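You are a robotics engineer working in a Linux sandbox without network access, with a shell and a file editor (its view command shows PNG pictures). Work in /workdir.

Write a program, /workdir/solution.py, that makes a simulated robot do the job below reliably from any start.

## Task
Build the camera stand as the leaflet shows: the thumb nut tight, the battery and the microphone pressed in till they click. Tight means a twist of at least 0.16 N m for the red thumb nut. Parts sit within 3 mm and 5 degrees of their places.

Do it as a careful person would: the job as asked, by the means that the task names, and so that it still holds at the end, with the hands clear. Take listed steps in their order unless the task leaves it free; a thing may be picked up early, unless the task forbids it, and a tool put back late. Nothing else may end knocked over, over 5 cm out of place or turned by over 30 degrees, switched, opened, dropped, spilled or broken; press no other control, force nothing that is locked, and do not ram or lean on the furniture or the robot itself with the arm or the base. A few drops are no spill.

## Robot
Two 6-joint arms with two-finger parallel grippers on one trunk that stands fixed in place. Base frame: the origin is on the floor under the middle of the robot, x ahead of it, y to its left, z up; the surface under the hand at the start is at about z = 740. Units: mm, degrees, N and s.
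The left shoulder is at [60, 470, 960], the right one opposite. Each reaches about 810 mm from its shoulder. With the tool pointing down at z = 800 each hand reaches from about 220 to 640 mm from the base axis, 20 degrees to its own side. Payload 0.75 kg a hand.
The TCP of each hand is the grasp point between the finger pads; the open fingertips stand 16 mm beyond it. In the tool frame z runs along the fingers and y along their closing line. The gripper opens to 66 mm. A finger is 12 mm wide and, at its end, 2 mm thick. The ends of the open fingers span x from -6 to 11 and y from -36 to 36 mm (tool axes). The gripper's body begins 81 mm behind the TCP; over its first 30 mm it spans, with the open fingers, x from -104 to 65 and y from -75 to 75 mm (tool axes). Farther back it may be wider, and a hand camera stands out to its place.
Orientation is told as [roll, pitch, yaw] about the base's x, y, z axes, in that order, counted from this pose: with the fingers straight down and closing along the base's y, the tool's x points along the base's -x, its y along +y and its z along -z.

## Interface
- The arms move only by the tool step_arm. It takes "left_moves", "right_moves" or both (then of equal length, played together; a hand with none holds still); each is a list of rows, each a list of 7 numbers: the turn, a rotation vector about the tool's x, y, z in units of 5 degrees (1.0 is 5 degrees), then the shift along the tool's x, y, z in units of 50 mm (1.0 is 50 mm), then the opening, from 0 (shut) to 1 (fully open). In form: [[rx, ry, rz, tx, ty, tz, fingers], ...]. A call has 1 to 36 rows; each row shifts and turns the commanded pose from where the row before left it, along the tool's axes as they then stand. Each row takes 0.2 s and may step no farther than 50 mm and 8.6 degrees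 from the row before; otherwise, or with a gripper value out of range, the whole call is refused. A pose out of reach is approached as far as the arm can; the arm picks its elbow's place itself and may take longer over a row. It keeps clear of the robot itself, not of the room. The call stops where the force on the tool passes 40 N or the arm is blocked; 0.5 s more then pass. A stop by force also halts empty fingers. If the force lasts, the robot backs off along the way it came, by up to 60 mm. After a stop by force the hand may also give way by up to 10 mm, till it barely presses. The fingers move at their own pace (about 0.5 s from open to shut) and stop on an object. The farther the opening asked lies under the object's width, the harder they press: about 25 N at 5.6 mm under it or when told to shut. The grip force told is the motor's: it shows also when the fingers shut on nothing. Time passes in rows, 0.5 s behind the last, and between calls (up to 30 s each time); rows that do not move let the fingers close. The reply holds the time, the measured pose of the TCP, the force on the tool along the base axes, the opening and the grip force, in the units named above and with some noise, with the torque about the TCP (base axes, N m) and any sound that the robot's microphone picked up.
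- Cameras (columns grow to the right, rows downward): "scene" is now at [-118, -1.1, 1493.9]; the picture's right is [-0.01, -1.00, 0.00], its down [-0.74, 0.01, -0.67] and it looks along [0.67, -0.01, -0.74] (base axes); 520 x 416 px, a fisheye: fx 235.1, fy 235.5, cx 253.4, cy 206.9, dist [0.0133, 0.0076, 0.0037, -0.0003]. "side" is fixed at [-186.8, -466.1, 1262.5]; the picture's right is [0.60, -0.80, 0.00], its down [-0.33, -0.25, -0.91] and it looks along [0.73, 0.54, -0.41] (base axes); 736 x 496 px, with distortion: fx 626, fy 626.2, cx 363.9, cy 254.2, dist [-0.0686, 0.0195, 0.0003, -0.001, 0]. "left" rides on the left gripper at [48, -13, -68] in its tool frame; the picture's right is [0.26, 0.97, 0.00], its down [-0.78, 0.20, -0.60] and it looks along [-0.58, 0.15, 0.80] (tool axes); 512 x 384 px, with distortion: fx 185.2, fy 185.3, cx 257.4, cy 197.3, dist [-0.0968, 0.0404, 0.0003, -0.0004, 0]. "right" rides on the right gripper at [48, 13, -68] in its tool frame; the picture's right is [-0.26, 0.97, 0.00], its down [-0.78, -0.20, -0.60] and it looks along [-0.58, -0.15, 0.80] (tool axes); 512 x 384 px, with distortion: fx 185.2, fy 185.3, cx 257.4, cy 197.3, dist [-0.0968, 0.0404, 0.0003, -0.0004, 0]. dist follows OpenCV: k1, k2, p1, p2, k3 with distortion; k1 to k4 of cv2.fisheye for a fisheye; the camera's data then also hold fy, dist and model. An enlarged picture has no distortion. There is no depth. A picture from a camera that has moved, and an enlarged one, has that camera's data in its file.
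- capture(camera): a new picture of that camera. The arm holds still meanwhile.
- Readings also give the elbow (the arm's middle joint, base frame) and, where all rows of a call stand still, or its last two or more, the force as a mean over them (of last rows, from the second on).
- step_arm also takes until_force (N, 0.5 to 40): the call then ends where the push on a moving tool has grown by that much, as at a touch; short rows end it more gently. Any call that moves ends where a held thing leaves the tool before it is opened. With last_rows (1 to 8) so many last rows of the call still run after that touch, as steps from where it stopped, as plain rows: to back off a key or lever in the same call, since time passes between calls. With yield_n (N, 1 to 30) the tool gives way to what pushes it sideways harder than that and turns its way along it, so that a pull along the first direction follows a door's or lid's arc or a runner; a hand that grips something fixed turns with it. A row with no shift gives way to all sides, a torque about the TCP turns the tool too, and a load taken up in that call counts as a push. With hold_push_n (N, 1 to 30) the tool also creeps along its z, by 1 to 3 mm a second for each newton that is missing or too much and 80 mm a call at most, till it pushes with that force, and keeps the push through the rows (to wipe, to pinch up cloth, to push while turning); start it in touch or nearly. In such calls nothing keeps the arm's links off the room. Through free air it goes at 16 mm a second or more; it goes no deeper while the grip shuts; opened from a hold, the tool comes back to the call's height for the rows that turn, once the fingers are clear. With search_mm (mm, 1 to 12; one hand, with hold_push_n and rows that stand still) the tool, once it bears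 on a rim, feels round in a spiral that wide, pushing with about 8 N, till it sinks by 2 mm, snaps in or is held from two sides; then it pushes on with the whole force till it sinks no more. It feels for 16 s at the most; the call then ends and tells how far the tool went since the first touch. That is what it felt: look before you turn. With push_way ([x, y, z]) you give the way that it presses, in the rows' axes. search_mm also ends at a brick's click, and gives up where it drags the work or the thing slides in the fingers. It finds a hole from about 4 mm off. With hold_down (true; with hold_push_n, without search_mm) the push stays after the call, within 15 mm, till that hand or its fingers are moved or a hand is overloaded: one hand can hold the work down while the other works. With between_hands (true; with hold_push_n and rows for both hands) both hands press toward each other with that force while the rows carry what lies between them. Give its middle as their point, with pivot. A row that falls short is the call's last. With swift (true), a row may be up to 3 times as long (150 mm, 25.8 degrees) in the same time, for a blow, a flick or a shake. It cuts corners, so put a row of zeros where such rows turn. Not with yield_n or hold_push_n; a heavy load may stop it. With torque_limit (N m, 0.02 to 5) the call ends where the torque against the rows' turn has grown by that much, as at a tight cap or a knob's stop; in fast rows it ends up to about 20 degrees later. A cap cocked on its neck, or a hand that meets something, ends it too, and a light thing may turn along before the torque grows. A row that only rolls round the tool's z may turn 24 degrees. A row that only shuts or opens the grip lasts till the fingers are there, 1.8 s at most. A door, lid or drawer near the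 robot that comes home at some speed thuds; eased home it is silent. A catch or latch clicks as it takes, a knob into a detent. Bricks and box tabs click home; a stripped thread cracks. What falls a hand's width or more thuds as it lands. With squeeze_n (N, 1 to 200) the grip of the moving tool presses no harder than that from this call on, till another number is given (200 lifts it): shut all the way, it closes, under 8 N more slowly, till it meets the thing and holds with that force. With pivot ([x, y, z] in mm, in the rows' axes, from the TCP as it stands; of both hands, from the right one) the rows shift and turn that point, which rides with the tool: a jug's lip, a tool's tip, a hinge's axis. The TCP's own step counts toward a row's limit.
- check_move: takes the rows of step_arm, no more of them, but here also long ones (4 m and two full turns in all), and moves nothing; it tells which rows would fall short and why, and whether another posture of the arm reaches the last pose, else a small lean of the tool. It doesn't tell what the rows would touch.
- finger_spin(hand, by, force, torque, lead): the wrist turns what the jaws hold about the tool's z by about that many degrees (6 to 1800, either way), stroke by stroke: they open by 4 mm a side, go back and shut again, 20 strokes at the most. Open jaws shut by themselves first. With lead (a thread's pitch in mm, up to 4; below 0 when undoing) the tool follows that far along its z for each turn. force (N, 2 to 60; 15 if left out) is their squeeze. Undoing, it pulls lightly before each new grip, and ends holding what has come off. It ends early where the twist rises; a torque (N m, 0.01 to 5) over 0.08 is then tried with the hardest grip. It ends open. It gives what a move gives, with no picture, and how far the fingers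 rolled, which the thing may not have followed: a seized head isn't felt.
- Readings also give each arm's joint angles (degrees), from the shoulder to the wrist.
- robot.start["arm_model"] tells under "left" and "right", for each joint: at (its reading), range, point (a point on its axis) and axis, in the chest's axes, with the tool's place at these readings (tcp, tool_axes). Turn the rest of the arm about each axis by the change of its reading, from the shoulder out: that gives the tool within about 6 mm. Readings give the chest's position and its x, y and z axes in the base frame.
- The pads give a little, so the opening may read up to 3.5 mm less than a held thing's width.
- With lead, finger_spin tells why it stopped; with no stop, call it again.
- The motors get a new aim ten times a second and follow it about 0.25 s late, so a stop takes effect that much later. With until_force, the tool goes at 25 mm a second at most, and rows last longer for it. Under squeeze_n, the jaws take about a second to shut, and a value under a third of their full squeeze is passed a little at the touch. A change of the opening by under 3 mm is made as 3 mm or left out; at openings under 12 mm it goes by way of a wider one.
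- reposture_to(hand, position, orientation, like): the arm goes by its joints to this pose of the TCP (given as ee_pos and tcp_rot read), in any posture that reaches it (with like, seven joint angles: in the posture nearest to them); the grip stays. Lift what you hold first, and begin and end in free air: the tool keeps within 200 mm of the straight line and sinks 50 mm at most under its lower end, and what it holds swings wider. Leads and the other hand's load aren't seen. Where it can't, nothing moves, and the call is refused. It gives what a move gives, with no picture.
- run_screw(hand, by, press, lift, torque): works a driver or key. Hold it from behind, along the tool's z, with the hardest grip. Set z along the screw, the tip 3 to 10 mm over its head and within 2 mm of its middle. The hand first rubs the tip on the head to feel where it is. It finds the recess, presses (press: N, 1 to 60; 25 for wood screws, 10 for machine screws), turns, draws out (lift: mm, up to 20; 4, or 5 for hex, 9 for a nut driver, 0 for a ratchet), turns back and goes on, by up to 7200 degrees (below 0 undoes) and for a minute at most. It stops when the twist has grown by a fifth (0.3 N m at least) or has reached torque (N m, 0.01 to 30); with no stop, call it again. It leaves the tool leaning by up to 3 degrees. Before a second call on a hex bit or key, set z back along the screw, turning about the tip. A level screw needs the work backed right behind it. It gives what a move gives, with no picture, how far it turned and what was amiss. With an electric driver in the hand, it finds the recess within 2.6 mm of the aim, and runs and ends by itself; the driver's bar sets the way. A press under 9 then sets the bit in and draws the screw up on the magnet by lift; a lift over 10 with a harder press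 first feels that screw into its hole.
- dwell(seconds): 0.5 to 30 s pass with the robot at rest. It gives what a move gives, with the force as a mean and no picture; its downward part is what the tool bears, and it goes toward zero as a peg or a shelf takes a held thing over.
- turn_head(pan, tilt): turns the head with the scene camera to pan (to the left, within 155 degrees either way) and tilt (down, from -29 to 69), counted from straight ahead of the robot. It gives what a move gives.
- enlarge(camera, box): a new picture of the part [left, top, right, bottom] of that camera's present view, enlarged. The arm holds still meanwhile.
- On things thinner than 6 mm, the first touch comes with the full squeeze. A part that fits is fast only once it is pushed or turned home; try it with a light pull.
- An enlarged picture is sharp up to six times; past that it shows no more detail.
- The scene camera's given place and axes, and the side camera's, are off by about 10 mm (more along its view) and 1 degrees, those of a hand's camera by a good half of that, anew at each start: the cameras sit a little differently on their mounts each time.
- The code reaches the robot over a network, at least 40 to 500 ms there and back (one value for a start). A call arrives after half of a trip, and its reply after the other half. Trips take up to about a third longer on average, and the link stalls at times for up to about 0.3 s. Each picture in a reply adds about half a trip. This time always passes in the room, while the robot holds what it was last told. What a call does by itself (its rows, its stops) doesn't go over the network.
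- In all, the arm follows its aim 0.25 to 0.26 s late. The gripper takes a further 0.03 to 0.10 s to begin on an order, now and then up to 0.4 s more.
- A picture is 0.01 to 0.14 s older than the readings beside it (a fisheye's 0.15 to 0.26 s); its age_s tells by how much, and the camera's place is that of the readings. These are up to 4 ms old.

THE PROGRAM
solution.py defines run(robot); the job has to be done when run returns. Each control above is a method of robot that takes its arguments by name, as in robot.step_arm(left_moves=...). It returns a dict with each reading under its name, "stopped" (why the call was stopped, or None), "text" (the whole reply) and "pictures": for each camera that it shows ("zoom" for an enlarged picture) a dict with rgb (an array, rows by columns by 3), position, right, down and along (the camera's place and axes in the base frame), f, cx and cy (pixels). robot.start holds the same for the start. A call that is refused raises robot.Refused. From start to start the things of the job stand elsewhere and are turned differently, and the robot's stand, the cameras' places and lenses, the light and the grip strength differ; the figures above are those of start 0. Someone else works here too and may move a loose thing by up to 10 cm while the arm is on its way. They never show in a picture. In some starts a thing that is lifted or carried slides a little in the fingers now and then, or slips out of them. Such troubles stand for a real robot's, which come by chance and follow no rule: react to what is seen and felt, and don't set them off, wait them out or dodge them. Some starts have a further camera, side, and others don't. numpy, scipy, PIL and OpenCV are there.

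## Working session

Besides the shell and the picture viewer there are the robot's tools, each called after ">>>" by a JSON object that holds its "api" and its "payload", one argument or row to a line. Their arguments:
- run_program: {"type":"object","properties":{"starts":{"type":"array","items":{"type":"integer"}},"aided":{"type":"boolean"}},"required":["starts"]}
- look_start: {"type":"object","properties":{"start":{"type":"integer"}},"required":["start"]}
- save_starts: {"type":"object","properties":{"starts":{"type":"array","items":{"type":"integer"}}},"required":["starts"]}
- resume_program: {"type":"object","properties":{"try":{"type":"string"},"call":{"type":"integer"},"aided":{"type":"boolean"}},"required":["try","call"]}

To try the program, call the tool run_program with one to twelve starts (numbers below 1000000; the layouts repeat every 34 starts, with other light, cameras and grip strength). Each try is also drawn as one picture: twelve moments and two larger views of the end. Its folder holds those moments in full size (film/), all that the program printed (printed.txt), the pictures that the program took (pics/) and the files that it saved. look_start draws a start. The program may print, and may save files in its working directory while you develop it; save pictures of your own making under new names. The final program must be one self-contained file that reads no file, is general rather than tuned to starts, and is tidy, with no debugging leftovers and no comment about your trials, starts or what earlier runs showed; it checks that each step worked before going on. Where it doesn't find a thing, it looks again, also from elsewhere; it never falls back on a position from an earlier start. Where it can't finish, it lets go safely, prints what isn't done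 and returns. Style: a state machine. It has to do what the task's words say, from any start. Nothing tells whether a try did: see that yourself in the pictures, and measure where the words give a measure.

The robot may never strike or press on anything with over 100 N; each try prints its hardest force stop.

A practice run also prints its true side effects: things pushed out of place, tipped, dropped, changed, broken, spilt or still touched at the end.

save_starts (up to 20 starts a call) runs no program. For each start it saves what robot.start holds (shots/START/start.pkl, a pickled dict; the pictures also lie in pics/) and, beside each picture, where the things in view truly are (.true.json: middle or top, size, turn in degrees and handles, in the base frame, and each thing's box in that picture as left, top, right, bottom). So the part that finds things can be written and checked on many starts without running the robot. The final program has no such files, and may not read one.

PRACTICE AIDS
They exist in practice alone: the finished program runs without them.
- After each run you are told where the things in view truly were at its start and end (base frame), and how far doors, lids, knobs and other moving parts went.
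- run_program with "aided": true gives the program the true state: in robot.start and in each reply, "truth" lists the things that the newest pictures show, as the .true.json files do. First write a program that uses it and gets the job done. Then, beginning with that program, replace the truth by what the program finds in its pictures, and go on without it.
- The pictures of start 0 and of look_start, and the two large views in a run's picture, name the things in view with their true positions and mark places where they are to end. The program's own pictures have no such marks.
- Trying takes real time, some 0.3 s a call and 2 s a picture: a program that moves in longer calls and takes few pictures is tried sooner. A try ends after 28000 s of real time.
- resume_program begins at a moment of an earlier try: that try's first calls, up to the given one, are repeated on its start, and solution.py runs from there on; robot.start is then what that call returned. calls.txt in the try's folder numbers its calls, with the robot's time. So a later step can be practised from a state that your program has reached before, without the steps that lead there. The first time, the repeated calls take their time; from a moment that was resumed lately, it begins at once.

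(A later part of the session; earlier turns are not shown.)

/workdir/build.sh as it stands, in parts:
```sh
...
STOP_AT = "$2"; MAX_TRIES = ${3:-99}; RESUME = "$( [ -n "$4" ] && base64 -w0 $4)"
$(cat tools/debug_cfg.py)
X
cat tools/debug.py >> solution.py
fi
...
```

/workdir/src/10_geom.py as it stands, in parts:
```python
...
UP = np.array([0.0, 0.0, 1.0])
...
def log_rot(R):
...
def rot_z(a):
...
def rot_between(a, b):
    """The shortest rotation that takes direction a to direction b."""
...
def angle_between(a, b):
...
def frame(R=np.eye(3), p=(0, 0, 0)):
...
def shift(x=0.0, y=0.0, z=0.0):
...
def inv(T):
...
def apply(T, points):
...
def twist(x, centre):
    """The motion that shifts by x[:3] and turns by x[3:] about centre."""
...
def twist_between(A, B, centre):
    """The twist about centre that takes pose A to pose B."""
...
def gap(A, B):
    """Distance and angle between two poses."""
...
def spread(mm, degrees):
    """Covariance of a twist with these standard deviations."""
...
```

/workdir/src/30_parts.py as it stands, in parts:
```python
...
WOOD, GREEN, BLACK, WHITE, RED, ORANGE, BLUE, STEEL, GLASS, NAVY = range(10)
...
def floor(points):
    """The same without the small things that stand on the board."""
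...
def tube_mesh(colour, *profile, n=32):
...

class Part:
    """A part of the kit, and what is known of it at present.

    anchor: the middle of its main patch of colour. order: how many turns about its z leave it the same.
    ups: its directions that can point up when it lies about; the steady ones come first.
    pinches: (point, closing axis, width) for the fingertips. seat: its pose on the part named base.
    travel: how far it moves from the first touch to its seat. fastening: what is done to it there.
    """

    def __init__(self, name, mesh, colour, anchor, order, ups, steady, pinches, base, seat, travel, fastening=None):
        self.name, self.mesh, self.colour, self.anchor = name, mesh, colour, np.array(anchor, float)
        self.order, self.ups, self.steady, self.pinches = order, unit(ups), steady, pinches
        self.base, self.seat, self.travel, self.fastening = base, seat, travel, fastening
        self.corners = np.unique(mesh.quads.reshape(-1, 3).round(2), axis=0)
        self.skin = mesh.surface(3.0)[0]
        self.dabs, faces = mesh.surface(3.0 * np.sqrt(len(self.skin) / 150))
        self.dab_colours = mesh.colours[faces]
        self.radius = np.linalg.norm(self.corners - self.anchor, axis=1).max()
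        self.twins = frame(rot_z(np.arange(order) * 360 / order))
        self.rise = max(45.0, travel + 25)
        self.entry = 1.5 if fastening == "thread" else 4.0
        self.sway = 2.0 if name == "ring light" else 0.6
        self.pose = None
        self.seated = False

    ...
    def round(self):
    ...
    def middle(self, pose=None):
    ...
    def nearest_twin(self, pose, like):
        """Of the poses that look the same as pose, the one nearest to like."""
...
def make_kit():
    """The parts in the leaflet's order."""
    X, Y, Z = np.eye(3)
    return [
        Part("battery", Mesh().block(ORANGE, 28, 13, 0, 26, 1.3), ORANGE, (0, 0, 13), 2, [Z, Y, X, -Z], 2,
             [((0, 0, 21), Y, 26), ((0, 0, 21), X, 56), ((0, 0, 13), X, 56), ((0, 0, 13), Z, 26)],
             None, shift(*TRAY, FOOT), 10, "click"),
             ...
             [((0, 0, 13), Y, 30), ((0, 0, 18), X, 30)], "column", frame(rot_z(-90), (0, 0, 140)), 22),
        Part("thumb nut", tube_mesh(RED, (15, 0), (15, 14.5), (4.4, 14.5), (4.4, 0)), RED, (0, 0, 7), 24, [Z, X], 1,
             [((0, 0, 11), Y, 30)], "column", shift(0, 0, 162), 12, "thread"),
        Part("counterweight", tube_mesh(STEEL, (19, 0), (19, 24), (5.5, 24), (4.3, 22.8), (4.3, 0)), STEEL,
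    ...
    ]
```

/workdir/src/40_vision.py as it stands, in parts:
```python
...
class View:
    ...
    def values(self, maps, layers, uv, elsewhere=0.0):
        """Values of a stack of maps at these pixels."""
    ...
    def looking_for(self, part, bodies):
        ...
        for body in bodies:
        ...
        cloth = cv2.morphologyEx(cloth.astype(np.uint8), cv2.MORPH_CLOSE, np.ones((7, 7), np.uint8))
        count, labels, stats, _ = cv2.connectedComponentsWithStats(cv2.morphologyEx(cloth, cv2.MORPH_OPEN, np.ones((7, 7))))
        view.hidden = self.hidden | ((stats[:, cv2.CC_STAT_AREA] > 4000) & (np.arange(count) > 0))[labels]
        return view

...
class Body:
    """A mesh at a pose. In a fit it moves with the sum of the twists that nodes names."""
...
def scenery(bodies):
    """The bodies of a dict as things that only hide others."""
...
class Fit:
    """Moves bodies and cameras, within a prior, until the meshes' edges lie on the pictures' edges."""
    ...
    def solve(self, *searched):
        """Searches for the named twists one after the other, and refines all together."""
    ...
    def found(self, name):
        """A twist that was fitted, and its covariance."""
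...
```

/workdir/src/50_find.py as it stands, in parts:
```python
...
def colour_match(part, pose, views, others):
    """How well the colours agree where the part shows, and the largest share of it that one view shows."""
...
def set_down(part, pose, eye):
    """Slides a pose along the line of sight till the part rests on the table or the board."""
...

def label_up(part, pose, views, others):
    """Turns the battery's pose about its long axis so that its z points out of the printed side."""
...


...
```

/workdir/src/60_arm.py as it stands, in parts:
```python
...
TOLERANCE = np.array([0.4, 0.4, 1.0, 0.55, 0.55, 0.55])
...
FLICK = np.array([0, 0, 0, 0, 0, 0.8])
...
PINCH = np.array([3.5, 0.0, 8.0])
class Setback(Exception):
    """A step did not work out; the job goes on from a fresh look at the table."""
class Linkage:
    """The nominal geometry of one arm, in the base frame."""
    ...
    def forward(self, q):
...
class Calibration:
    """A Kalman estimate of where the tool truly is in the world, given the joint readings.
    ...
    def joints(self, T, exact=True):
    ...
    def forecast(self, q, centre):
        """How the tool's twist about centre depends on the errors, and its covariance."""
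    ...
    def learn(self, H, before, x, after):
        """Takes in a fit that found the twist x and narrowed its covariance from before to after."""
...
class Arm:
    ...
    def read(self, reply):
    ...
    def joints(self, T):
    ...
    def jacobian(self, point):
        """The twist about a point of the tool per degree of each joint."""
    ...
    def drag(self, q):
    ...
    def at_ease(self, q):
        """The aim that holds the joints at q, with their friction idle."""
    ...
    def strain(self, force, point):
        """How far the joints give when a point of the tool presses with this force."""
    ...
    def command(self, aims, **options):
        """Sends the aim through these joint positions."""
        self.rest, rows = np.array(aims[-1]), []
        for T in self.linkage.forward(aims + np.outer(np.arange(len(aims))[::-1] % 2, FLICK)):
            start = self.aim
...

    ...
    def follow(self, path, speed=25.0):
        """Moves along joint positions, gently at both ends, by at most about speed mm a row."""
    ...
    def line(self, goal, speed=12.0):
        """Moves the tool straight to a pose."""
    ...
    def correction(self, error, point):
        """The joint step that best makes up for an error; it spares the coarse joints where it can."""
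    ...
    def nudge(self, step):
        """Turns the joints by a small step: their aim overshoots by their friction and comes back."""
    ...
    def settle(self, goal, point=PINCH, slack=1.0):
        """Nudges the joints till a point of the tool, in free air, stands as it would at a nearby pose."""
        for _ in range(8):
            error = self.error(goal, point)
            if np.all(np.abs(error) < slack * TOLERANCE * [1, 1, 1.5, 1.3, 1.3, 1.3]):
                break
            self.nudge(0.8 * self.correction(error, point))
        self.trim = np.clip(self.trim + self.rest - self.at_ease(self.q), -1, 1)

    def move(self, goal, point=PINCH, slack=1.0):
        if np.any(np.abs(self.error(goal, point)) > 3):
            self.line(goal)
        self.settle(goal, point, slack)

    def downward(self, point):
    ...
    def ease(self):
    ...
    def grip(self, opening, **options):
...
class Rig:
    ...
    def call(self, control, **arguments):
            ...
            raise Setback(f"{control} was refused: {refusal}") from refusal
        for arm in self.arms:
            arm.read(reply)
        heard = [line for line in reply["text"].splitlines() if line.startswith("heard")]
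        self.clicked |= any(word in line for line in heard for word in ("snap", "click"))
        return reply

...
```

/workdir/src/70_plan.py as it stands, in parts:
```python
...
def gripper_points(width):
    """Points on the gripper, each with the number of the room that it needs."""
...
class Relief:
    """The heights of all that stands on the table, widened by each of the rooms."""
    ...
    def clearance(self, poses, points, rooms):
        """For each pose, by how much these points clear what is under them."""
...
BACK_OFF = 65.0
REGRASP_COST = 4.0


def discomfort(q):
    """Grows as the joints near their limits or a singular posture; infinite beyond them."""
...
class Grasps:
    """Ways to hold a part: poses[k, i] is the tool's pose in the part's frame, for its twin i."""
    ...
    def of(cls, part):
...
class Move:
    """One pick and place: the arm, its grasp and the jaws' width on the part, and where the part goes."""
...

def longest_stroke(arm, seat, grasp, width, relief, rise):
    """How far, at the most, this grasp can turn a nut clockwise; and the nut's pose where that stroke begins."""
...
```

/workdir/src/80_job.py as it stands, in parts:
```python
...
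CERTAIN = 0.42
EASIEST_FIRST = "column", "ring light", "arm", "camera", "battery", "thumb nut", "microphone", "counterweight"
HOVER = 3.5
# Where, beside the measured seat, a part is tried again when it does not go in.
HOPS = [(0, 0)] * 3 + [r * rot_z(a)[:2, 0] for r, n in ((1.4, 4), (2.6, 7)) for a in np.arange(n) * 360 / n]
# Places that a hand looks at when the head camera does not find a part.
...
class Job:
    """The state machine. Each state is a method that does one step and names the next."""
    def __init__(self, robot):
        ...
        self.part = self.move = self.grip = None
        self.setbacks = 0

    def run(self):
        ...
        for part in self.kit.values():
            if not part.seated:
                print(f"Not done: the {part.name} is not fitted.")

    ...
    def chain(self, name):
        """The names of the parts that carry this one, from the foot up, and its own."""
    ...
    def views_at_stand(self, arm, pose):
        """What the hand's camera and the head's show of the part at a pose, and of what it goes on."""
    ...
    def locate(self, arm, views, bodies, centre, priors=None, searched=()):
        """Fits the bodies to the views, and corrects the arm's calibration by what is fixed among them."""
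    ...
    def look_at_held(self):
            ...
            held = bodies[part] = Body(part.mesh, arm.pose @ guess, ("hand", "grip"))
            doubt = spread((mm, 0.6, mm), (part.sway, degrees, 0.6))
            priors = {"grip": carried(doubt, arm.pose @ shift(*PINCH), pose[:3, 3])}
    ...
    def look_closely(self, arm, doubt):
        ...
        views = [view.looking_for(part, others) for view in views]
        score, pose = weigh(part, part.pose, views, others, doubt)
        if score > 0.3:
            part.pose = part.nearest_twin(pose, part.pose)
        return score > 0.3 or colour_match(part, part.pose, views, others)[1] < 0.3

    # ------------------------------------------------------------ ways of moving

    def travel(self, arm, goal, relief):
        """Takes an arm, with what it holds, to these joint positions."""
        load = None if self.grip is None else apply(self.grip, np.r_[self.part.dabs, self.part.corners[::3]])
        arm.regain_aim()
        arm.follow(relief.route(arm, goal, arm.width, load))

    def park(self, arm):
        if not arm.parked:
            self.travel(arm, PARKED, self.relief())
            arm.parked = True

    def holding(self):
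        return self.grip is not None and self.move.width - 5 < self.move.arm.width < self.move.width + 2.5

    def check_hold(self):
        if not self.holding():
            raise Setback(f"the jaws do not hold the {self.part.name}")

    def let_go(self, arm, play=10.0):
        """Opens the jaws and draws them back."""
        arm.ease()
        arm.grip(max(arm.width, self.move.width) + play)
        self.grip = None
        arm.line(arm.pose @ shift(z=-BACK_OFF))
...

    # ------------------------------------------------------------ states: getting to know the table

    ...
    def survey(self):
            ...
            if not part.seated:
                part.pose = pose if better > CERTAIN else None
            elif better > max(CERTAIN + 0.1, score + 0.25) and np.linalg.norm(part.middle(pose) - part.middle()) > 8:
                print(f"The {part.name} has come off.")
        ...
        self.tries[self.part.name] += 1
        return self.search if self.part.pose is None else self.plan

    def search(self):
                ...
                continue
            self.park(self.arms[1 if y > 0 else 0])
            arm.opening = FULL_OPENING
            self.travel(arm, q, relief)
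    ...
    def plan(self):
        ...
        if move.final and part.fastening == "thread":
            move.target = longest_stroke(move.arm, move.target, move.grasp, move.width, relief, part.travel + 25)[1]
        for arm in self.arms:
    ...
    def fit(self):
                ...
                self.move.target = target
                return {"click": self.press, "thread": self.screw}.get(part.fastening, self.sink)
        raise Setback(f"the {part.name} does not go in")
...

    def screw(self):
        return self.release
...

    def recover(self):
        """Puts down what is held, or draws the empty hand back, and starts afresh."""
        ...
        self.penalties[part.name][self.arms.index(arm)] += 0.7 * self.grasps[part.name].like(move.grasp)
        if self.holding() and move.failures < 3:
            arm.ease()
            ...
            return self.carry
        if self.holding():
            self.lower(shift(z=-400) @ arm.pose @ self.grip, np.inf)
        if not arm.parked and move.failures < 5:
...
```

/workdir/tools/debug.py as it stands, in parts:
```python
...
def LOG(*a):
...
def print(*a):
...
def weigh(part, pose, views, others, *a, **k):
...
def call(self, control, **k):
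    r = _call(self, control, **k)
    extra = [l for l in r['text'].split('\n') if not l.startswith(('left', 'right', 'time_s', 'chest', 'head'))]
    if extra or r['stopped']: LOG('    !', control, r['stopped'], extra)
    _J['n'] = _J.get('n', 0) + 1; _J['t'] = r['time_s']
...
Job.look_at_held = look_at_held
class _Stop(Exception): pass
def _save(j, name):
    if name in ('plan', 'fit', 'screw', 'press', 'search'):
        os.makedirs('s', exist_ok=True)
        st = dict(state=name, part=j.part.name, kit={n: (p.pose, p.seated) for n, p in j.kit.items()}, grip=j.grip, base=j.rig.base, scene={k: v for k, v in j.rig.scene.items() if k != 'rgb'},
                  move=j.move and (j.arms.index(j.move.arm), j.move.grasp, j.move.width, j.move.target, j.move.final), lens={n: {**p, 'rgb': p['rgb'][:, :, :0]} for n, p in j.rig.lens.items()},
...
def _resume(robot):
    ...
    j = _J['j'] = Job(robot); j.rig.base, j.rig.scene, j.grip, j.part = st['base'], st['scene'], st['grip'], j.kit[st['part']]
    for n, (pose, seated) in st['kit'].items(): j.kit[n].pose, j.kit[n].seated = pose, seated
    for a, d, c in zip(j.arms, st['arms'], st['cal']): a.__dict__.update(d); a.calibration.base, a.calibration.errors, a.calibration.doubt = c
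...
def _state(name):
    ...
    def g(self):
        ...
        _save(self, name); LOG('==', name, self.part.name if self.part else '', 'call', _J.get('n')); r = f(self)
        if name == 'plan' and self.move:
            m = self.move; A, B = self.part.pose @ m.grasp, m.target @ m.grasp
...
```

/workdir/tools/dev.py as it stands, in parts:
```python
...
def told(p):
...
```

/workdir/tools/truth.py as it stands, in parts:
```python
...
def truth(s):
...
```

View /tmp/a.png

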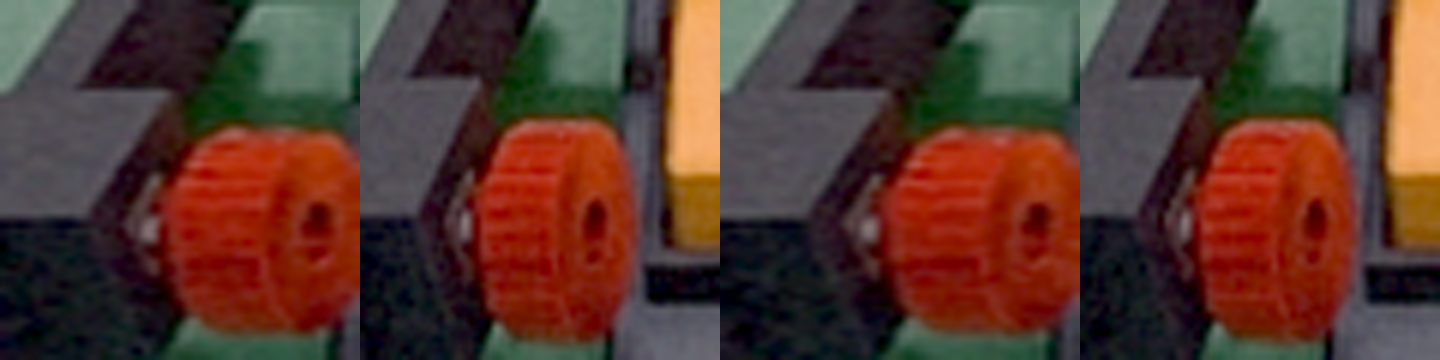

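```bash
cd /workdir && python3 - <<'X'
import cv2,numpy as np,glob,sys
sys.path.insert(0,'tools')
from truth import truth
ims=[cv2.imread(glob.glob('runs/022_start1/o/%03d*'%k)[0]) for k in (19,21)]
cv2.imwrite('/tmp/a.png',np.vstack([i[:384,:1024] for i in ims]))
for s in range(34):
    t=truth(s)
    print(s,[ (k[-6:],v.get('tilt')) for k,v in t.items() if v.get('tilt',0) not in (0,1)], end='; ')
X
sed -n 22,32p runs/022_start1/log.txt | cut -c1-200
```

```text
0 [('ophone', 90)]; 1 [('ophone', 90)]; 2 [('weight', 19), (' light', 6), ('camera', 54), ('ophone', 101)]; 3 [('camera', 90), ('ophone', 90)]; 4 [('ophone', 90)]; 5 [('weight', 18), (' light', 7), ('ophone', 48)]; 6 [('weight', 21), ('ophone', 90)]; 7 [('ophone', 90)]; 8 [('weight', 21), ('ophone', 90)]; 9 [('weight', 15), ('attery', 23), ('ophone', 90)]; 10 [('ophone', 90)]; 11 [('camera', 90), ('attery', 12), ('ophone', 90)]; 12 [('ophone', 90)]; 13 [('ophone', 90)]; 14 [('ophone', 90)]; 15 [('ophone', 90)]; 16 [('attery', 20), ('ophone', 90)]; 17 [('ophone', 90)]; 18 [('ophone', 90)]; 19 [('ophone', 90)]; 20 [('attery', 19), ('ophone', 99)]; 21 [('ophone', 90)]; 22 [('weight', 17), ('attery', 90), ('ophone', 90)]; 23 [('ck arm', 3), (' light', 6), ('ophone', 90)]; 24 [('camera', 90), ('attery', 17), ('ophone', 90)]; 25 [('ophone', 90)]; 26 [('ophone', 90)]; 27 [('ophone', 90)]; 28 [('ophone', 90)]; 29 [('weight', 24), ('ophone', 90)]; 30 [('weight', 19), ('ophone', 90)]; 31 [('attery', 18), ('ophone', 90)]; 32 [('weight', 24), ('attery', 90), ('ophone', 90)]; 33 [('ophone', 90)];   90.3   60   weigh#0 column 0.73 [ 75.  361.8   9.2] t0.2 y-0 moved 0.3 0.5
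  90.3   61   find ring light 0.86 [ 108.2 -345.     9.2] t0.2 y4
  90.3   74   find arm 0.78 [-51.6 234.7   9.2] t0.2 y0
  90.3   75   find camera 0.39 [129.8  51.8   9.1] t1.0 y112
  90.3   78   find battery 0.79 [ -0.6 445.7   1.2] t4.2 y-65
  90.3   79   find thumb nut 0.73 [-178.8 -367.3    0.5] t2.3 y-1
  90.3   90   find microphone 0.69 [-135.7 -298.1   24.5] t94.3 y56
  90.3   94   find counterweight 0.85 [-167.4 -432.8    0.2] t0.6 y0
  90.3   94   survey#17
  90.3   94 == plan battery call 16
  90.3   94   move left w 26 final tilts 4 0 [-10.  37.  94.  -6.  47. 111.] [29. 47. 70. -0. 63. 31.]
```

View /tmp/a.png

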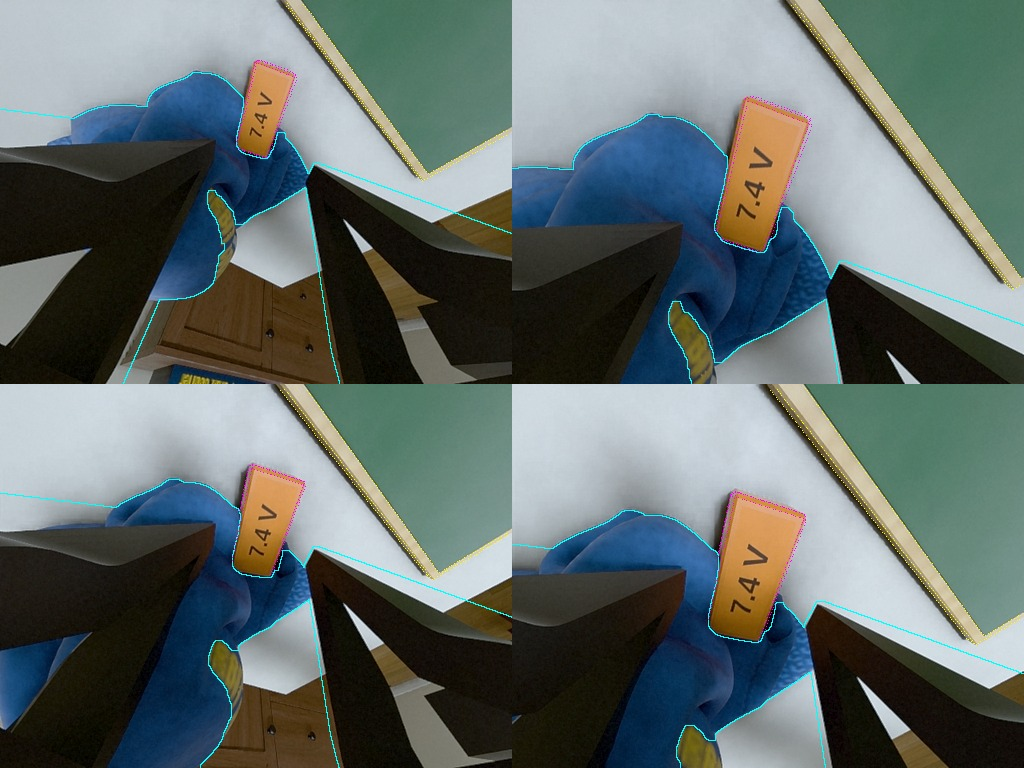

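```bash
cd /workdir
python3 - <<'X'
import re
def sub(f,a,b,n=1):
    s=open(f).read(); assert s.count(a)>=1,(f,a); open(f,'w').write(s.replace(a,b) if n==0 else s.replace(a,b,n))
sub('src/30_parts.py','''        Part("thumb nut", tube_mesh(RED, (15, 0), (15, 14.5), (4.4, 14.5), (4.4, 0)), RED, (0, 0, 7), 24, [Z, X], 1,
             [((0, 0, 11), Y, 30)], "column", shift(0, 0, 162), 12, "thread"),''','''        Part("thumb nut", nut_mesh(), RED, (0, 0, 9), 24, [Z, X], 1,
             [((0, 0, 11.5), Y, 30)], "column", shift(0, 0, 162), 12, "thread"),''')
sub('src/30_parts.py','''class Part:''','''def nut_mesh():
    return tube_mesh(RED, (9.5, 0), (9.5, 4.4), (15, 4.5), (15, 14.55), (14.55, 15), (4.75, 15), (4.3, 14.55), (4.3, 0),
                     n=40)


class Part:''')
sub('src/30_parts.py','self.entry = 1.5 if','self.entry = 2.0 if')
sub('src/30_parts.py','''self.sway = 2.0 if name == "ring light" else 0.6
        self.pose = None
        self.seated = False''','''self.sway = 2.0 if name in ("ring light", "thumb nut") else 0.8
        self.pose = None
        self.threaded = self.seated = False''')
sub('src/40_vision.py','''        count, labels, stats, _ = cv2.connectedComponentsWithStats(cv2.morphologyEx(cloth, cv2.MORPH_OPEN, np.ones((7, 7))))
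''','''        count, labels, stats, _ = cv2.connectedComponentsWithStats(cv2.erode(cloth, np.ones((7, 7), np.uint8)))
''')
sub('src/40_vision.py','CC_STAT_AREA] > 4000','CC_STAT_AREA] > 3000')
sub('src/50_find.py','''def label_up(''','''def laid_flat(part, pose, eye):
    """The pose put right, if the part seems to lie on a steady side and on even ground; else None."""
    ups = np.concatenate([apply(T, part.ups[:part.steady]) for T in part.twins]) @ pose[:3, :3].T
    up = ups[np.argmax(ups[:, 2])]
    flat = set_down(part, twist(np.r_[0, 0, 0, log_rot(rot_between(up, UP))], part.middle(pose)) @ pose, eye)
    even = np.ptp(floor(apply(flat, part.skin))) == 0
    return flat if even and angle_between(up, UP) < 12 and gap(pose, flat)[0] < 20 else None


def label_up(''')
sub('src/60_arm.py','''        for T in self.linkage.forward(aims + np.outer(np.arange(len(aims))[::-1] % 2, FLICK)):''','''        for T in self.linkage.forward(aims + np.outer(np.arange(len(aims))[::-1] % 2, FLICK * self.side)):''')
sub('src/60_arm.py','''        for _ in range(8):
            error = self.error(goal, point)
            if np.all(np.abs(error) < slack * TOLERANCE * [1, 1, 1.5, 1.3, 1.3, 1.3]):
                break
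            self.nudge(0.8 * self.correction(error, point))
        self.trim = np.clip(self.trim + self.rest - self.at_ease(self.q), -1, 1)

    def move(self, goal, point=PINCH, slack=1.0):
        if np.any(np.abs(self.error(goal, point)) > 3):
            self.line(goal)
        self.settle(goal, point, slack)
''','''        lag = np.zeros(3)
        for _ in range(8):
            error = self.error(goal, point)
            if np.all(np.abs(error) < slack * TOLERANCE * [1, 1, 1.5, 1.3, 1.3, 1.3]):
                break
            step = self.correction(error * min(0.8, 4 / np.linalg.norm(error[:3])), point)
            lag += (self.jacobian(point) @ step - error)[:3]
            self.nudge(step)
            lag += self.error(goal, point)[:3]
            if np.linalg.norm(lag) > 6:
                self.ease()
                return
        self.trim = np.clip(self.trim + self.rest - self.at_ease(self.q), -1, 1)

    def move(self, goal, point=PINCH, slack=1.0):
        """Takes a point of the tool to where it is at a pose; a light touch ends the move early."""
        if np.any(np.abs(self.error(goal, point)) > 3):
            self.line(goal)
        if np.linalg.norm(self.error(goal, point)[:3]) > 8:
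            raise Setback(f"something is in the way of the {self.name} hand")
        self.settle(goal, point, slack)
''')
sub('src/70_plan.py',open('src/70_plan.py').read().split('def longest_stroke')[1],'''(arm, nut, grasp, relief, rise=0.0):
    """How far, at the most, this grasp can turn the nut clockwise; and the nut's pose where that stroke begins."""
    poses = nut @ frame(rot_z(np.arange(720, 0, -STROKE_STEP)))
    edges = np.flatnonzero(np.diff(np.r_[0, can_turn(arm, poses @ grasp, relief, rise), 0])).reshape(-1, 2)
    if not len(edges):
        return 0.0, nut
    first, last = edges[np.argmax(edges[:, 1] - edges[:, 0])]
    return STROKE_STEP * (last - first - 1), poses[first]


def plan_strokes(part, grasps, arms, relief, penalties):
    """The arm and the grasp that turn the nut farthest in one stroke."""
    options = []
    for (hand, arm), (kind, grasp) in itertools.product(enumerate(arms), enumerate(grasps.poses[:, 0])):
        tilt = angle_between(grasp[:3, 2], -UP)
        if tilt < 65:
            span, begin = longest_stroke(arm, part.pose, grasp, relief)
            merit = np.log(span + 1) - (tilt / 90) ** 2 - 0.3 * penalties[hand, kind]
            options.append((merit, span, Move(arm, grasp, grasps.widths[kind], begin, True)))
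    _, span, move = max(options, key=lambda option: option[0])
    if span < 20:
        raise Setback(f"no hand can turn the {part.name}")
    return move
''')
sub('src/70_plan.py','''def longest_stroke''','''def can_turn(arm, tools, relief, rise=0.0):
    """Which of a row of tool poses round the nut the arm can pass through, with its jaws open."""
    free = relief.clearance(tools, *gripper_points(STROKE_OPENING + 2)) > 0
    for height in (rise, 0):
        q = arm.calibration.joints(shift(z=height) @ tools, exact=False)
        free &= discomfort(q) < 1.3
    free[1:] &= np.abs(np.diff(q, axis=0)).max(1) < 3 * STROKE_STEP
    return free


def longest_stroke''')
sub('src/70_plan.py','''REGRASP_COST = 4.0
''','''REGRASP_COST = 4.0
STROKE_STEP, STROKE_OPENING = 5, 44
''')
J='src/80_job.py'
sub(J,'move.target, move.grasp, move.width, relief, part.travel + 25)[1]','move.target, move.grasp, relief, part.travel + 25)[1]')
sub(J,'''        score, pose = weigh(part, part.pose, views, others, doubt)
        if score > 0.3:
            part.pose = part.nearest_twin(pose, part.pose)
        return score > 0.3 or colour_match(part, part.pose, views, others)[1] < 0.3
''','''        score, pose = weigh(part, part.pose, views, others, doubt)
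        flat = laid_flat(part, pose if score > 0.3 else part.pose, views[0].pose[:3, 3])
        if flat is not None:
            H, hand = arm.calibration.forecast(arm.q, part.middle(flat))
            body = Body(part.mesh, flat, ("part",))
            priors = {"hand": hand, "part": spread((3, 3, 0.3), (0.4, 0.4, 5))}
            fit = Fit(views, [body] + others, priors, part.middle(flat)).solve("part")
            flat_score = weigh(part, body.pose, views, others, spread(0.1, 0.1))[0]
            if flat_score > max(0.3, 0.85 * score):
                arm.calibration.learn(H, hand, *fit.found("hand"))
                score, pose = flat_score, body.pose
        if score > 0.3:
            part.pose = part.nearest_twin(pose, part.pose)
        return score > 0.3 or colour_match(part, part.pose, views, others)[1] < 0.3

    def look_at_seat(self, arm):
        """Measures the part where it was let go on the stand; gives its pose relative to its seat."""
        part, bodies = self.part, self.bodies()
        views = self.views_at_stand(arm, part.pose)
        self.locate(arm, views, bodies, part.pose[:3, 3], searched=self.chain(part.base))
        seat = part.nearest_twin(self.seat(part, bodies), part.pose)
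        del bodies[part]
        guesses = seat, part.pose, seat @ shift(z=(inv(seat) @ part.pose)[2, 3])
        score, pose = max((weigh(part, pose, views, scenery(bodies), spread(1.5, 1.5)) for pose in guesses),
                          key=lambda result: result[0])
        if score < 0.25:
            raise Setback(f"the {part.name} is not seen in its place")
        part.pose = part.nearest_twin(pose, part.pose)
        return inv(seat) @ part.nearest_twin(pose, seat)
''')
sub(J,'''            doubt = spread((mm, 0.6, mm), (part.sway, degrees, 0.6))''','''            doubt = spread((mm, 0.8, mm), (part.sway, degrees, 0.8))''')
sub(J,'''        return self.search if self.part.pose is None else self.plan
''','''        return self.take_nut if self.part.threaded else self.search if self.part.pose is None else self.plan
''')
sub(J,'''            if not part.seated:
                part.pose = pose if better > CERTAIN else None''','''            if not (part.seated or part.threaded):
                part.pose = pose if better > CERTAIN else None''')
sub(J,'''                part.pose = pose
                for other in self.kit.values():''','''                part.pose, part.threaded = pose, False
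                for other in self.kit.values():''')
sub(J,'"thread": self.screw}','"thread": self.start_thread}')
s=open(J).read()
a=s.index('    def screw(self):'); b=s.index('    def recover(self):')
s=s[:a]+'''    def start_thread(self):
        """Gives the nut its first stroke under a light push, and lets it stand on the thread."""
        part, arm = self.part, self.move.arm
        part.pose = self.move.target @ shift(z=self.height(self.move.target))
        self.stroke(inv(self.grip), push=2.0)
        part.threaded = self.height(self.move.target) < part.travel - 1
        if not part.threaded:
            raise Setback(f"the {part.name} does not take the thread")
        self.let_go(arm, STROKE_OPENING - self.move.width)
        return self.take_nut

    def take_nut(self):
        """Goes to the threaded nut with the grasp that makes the longest strokes."""
        part = self.part
        part.pose = shift(*part.pose[:3, 3])
        self.move = plan_strokes(part, self.grasps[part.name], self.arms, self.relief(part), self.penalties[part.name])
        arm, part.pose = self.move.arm, self.move.target
        self.make_way_for(arm)
        arm.opening = STROKE_OPENING + 6
        self.travel(arm, arm.joints(part.pose @ self.move.grasp @ shift(z=-BACK_OFF)), self.relief())
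        arm.line(part.pose @ self.move.grasp @ shift(z=-20))
        return self.screw

    def screw(self):
        """Looks how far the nut has come, and gives it about a turn more, stroke by stroke."""
        part, move, arm = self.part, self.move, self.move.arm
        offset = self.look_at_seat(arm)[:3, 3]
        if np.hypot(*offset[:2]) > 4 or offset[2] > part.travel + 2:
            raise Setback(f"the {part.name} is not on its thread")
        if self.turned > MOST_TURNING:
            self.turned = 0.0
            raise Setback(f"the {part.name} does not get tight")
        begin, enough = frame(move.target[:3, :3], part.pose[:3, 3]), self.turned + 360
        while self.turned < enough:
            part.pose = begin
            arm.move(begin @ move.grasp, slack=2.5)
            arm.grip(0)
            if arm.width < move.width - 5:
                raise Setback(f"the jaws have missed the {part.name}")
            path, tight = self.stroke(move.grasp)
            if tight:
                return self.release
            arm.ease()
            arm.grip(STROKE_OPENING)
            arm.follow(path[::-1], speed=40)
            begin = frame(begin[:3, :3], part.pose[:3, 3])
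        return self.screw

    def release(self):
        """Lets go of the part and checks that it is in its place."""
        arm, part = self.move.arm, self.part
        if self.grip is not None:
            part.pose = arm.pose @ self.grip
        self.let_go(arm)
        distance, angle = gap(shift(*part.anchor), self.look_at_seat(arm) @ shift(*part.anchor))
        if distance > 3 or angle > 4:
            raise Setback(f"the {part.name} does not sit right")
        part.pose, part.seated = part.nearest_twin(self.seat(part), part.pose), True
        return self.survey

'''+s[b:]
s=s.replace('''    # ------------------------------------------------------------ states: getting''','''    def stroke(self, grasp, push=0.0):
        """Turns the nut clockwise as far as the arm can; gives the joints' path, and whether the nut is tight."""
        arm, part = self.move.arm, self.part
        angles = np.arange(0.0, 340, STROKE_STEP)
        poses = part.pose @ frame(rot_z(-angles), np.outer(-angles / 360 * PITCH, UP))
        free = can_turn(arm, poses @ grasp, self.relief(part))
        count = 3 + np.argmin(np.r_[free[3:], False])
        path = arm.joints(poses[:count] @ grasp)
        lead = np.clip(np.diff(path, axis=0, prepend=path[:1]) / 0.05, -1, 1) * arm.drag(path)
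        aims = arm.at_ease(path) + lead + arm.strain(-push * UP, PINCH)
        for first in range(1, count, 4):
            last = min(first + 4, count) - 1
            arm.command(aims[np.r_[first:last + 1, last]])
            self.turned += angles[last] - angles[first - 1]
            part.pose = poses[last]
            if self.is_tight(grasp):
                return path, True
        return path, False

    def is_tight(self, grasp):
        return False

    # ------------------------------------------------------------ states: getting''')
s=s.replace('''        for arm in self.arms:
            if arm is not move.arm:
                self.park(arm)
        return self.reach''','''        self.make_way_for(move.arm)
        return self.reach''')
s=s.replace("            self.park(self.arms[1 if y > 0 else 0])\n","            self.make_way_for(arm)\n")
s=s.replace('''    def holding(self):''','''    def make_way_for(self, arm):
        self.park(self.arms[1 - self.arms.index(arm)])

    def holding(self):''')
s=s.replace("        self.setbacks = 0\n","        self.setbacks, self.turned = 0, 0.0\n")
s=s.replace("HOVER = 3.5\n","HOVER = 3.5\nPITCH, MOST_TURNING = 1.25, 4000\n")
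s=s.replace("if self.holding() and move.failures < 3:","if self.holding() and not part.threaded and move.failures < 3:").replace("        if self.holding():\n            self.lower","        if self.holding() and not part.threaded:\n            self.lower")
open(J,'w').write(s)
sub('tools/debug.py',"('left', 'right', 'time_s', 'chest', 'head')","('left', 'right', 'time_s', 'chest', 'head', 'stops so far')")
sub('tools/debug.py',"    if extra or r['stopped']: LOG('    !', control, r['stopped'], extra)","    if extra or r['stopped']: LOG('    !', control, r['stopped'] or extra)\n    for a in self.arms:\n        if np.linalg.norm(a.force) > 24: LOG('    force', a.name[0], a.force, 'tips at', apply(a.pose, (3.5, 0, 16)).round(1))")
sub('tools/debug.py',"('plan', 'fit', 'screw', 'press', 'search')","('plan', 'fit', 'screw', 'press', 'search', 'take_nut', 'start_thread')")
sub('tools/debug.py',"kit={n: (p.pose, p.seated) for","turned=j.turned, kit={n: (p.pose, p.seated, p.threaded) for")
sub('tools/debug.py',"    for n, (pose, seated) in st['kit'].items(): j.kit[n].pose, j.kit[n].seated = pose, seated","    for n, v in st['kit'].items(): j.kit[n].pose, j.kit[n].seated, j.kit[n].threaded = (*v, False)[:3]\n    j.turned = st.get('turned', 0.0)")
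sub('tools/debug.py',"        if name == 'plan' and self.move:","        if name in ('plan', 'take_nut') and self.move:")
sub('tools/debug.py',"class _Stop(","""_las = Job.look_at_seat
def look_at_seat(self, arm):
    r = _las(self, arm); LOG('  at seat: off', twist_between(np.eye(4), r, np.array(self.part.anchor)).round(1), 'turned', self.turned); return r
Job.look_at_seat = look_at_seat
class _Stop(""")
sub('tools/debug_cfg.py',"'screw',","'start_thread', 'take_nut', 'screw',")
X
cat > exp/screw2.py <<'X'

_H = []
def _is_tight(self, grasp):
    arm = self.move.arm; D = inv(self.part.pose) @ arm.pose @ inv(grasp); m = arm.torque @ arm.told[:3, 2]
    LOG('  T%4.0f' % self.turned, (self.part.pose[:3, :3] @ D[:3, 3]).round(1), 'lag %.1f' % log_rot(D[:3, :3])[2], 'Mz %.2f Mroll %.2f' % (arm.torque[2], m), 'w', arm.width)
    if m > 0.27: _H.append(m)
    return len(_H) > 9
Job.is_tight = _is_tight
X
cat > exp/tstroke.py <<'X'
exec(open('/workdir/tools/dev.py').read())
kit={p.name:p for p in make_kit()}
kit['battery'].pose=kit['battery'].seat; kit['column'].pose=kit['column'].seat; kit['arm'].pose=kit['column'].pose@kit['arm'].seat
relief=Relief([kit[n] for n in('battery','column','arm')]); nut=kit['thumb nut']; nut.pose=kit['column'].pose@nut.seat@shift(z=4); G=Grasps.of(nut)
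class A:
    def __init__(s,side,base): s.side=side; s.linkage=Linkage(side); s.calibration=Calibration(s.linkage); s.calibration.base=base
for bx,by in itertools.product((423,473,523,573),(-40,60,160)):
    arms=[A(s,inv(shift(bx,by,740))) for s in(-1,1)]; t=time.time()
    m=plan_strokes(nut,G,arms,relief,np.zeros((2,len(G.poses)))); span=longest_stroke(m.arm,nut.pose,m.grasp,relief)[0]
    print(bx,by,m.arm.side,'tilt %.0f'%angle_between(m.grasp[:3,2],-UP),'camup %.1f'%m.grasp[2,0],span,m.arm.calibration.joints(m.target@m.grasp).round(),m.arm.calibration.joints(m.target@frame(rot_z(-span))@m.grasp).round(),'%.1fs'%(time.time()-t))
X
OMP_NUM_THREADS=1 python3 exp/tstroke.py; ./build.sh dev counterweight 4 runs/023_start1/s/0202_plan_thum.pkl exp/screw2.py
```

```text
423 -40 -1 tilt 30 camup -0.5 155 [ 62.  53.  33. -30.  92.  85.] [ 43.  53.  33.  30.  93. -86.] 0.1s
423 60 -1 tilt 0 camup 0.0 330 [ 45.  32.  65.  -0.  83. 165.] [  46.   32.   65.   -0.   83. -164.] 0.1s
423 160 -1 tilt 8 camup 0.1 335 [ 36.  14.  94.   2.  64. 165.] [  37.   14.   94.   -2.   64. -167.] 0.1s
473 -40 -1 tilt 38 camup -0.6 130 [ 60.  53.  35. -36.  82.  77.] [ 37.  55.  30.  37.  86. -77.] 0.1s
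473 60 -1 tilt 0 camup 0.0 330 [ 42.  42.  48.  -0.  90. 167.] [  42.   42.   48.   -0.   90. -163.] 0.1s
473 160 -1 tilt 0 camup 0.0 335 [ 33.  27.  74.  -0.  79. 168.] [  33.   27.   74.   -0.   79. -167.] 0.1s
523 -40 -1 tilt 45 camup -0.7 105 [ 57.  52.  41. -42.  68.  71.] [ 34.  56.  33.  42.  74. -72.] 0.1s
523 60 -1 tilt 22 camup -0.4 150 [ 46.  51.  34. -22.  91.  80.] [ 31.  53.  30.  22.  94. -82.] 0.1s
523 160 -1 tilt 0 camup 0.0 330 [ 30.  37.  57.  -0.  86. 165.] [  30.   37.   57.   -0.   86. -165.] 0.1s
573 -40 -1 tilt 45 camup -0.7 75 [ 51.  55.  34. -36.  61.  55.] [ 34.  56.  33.  36.  62. -55.] 0.1s
573 60 -1 tilt 38 camup -0.6 120 [ 47.  53.  35. -36.  81.  74.] [ 25.  52.  37.  36.  79. -73.] 0.1s
573 160 -1 tilt 15 camup -0.3 165 [ 33.  51.  32. -15.  96.  86.] [ 23.  51.  32.  15.  96. -86.] 0.1s
2250 solution.py
```

>>> {"api": "resume_program", "payload": {
  "try": "023_start1",
  "call": 202
}}

```text
start 1: the program ran to its end; ended at 1487 s after 475 calls; force stops 0; side effects: none; picture: runs/024_start1/film.png
truly, at the start (base frame, mm): square column middle [598.0, 472.0, 836.0], turned -90.0 degrees; black arm middle [521.0, 345.0, 767.0], turned 0.0 degrees; steel counterweight middle [356.0, -323.0, 752.0], turned 2.0 degrees; ring light middle [632.0, -235.0, 758.0], turned -24.0 degrees; blue camera middle [652.0, 162.0, 770.0], turned -68.0 degrees; orange battery middle [522.0, 555.0, 753.0], turned -157.0 degrees; red thumb nut middle [345.0, -257.0, 747.0], turned -40.0 degrees; microphone middle [419.0, -187.0, 761.0], turned -177.0 degrees; steel foot middle [518.0, 113.0, 771.0], turned -90.0 degrees; project board middle [523.0, 110.0, 759.0], turned -90.0 degrees
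truly, at the end (base frame, mm): square column middle [502.0, 172.0, 846.0], turned -83.0 degrees; black arm middle [508.0, 120.0, 916.0], turned -84.0 degrees; steel counterweight middle [356.0, -323.0, 752.0], turned 2.0 degrees; ring light middle [632.0, -235.0, 758.0], turned -24.0 degrees; blue camera middle [652.0, 162.0, 770.0], turned -68.0 degrees; orange battery middle [495.0, 234.0, 772.0], turned 96.0 degrees; red thumb nut middle [503.0, 170.0, 929.0], turned 168.0 degrees; microphone middle [419.0, -184.0, 761.0], turned 93.0 degrees
Setback: the left arm was stopped: stopped in row 4 (left hand): the held thing left the tool; the commanded pose is now the measured one.
Setback: the left arm was stopped: stopped in row 5 (left hand): the held thing left the tool; the commanded pose is now the measured one.
Setback: the left arm was stopped: stopped in row 5 (left hand): the held thing left the tool; the commanded pose is now the measured one.
Setback: something is in the way of the left hand.
The battery has come off.
Setback: something is in the way of the left hand.
Setback: the battery lies otherwise than it seemed.
Setback: no hand can bring the battery to its place.
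Setback: no hand can bring the battery to its place.
seated ['colu', 'arm'] tries [5, 0, 0, 4, 0, 0, 0, 0] real 1215
```

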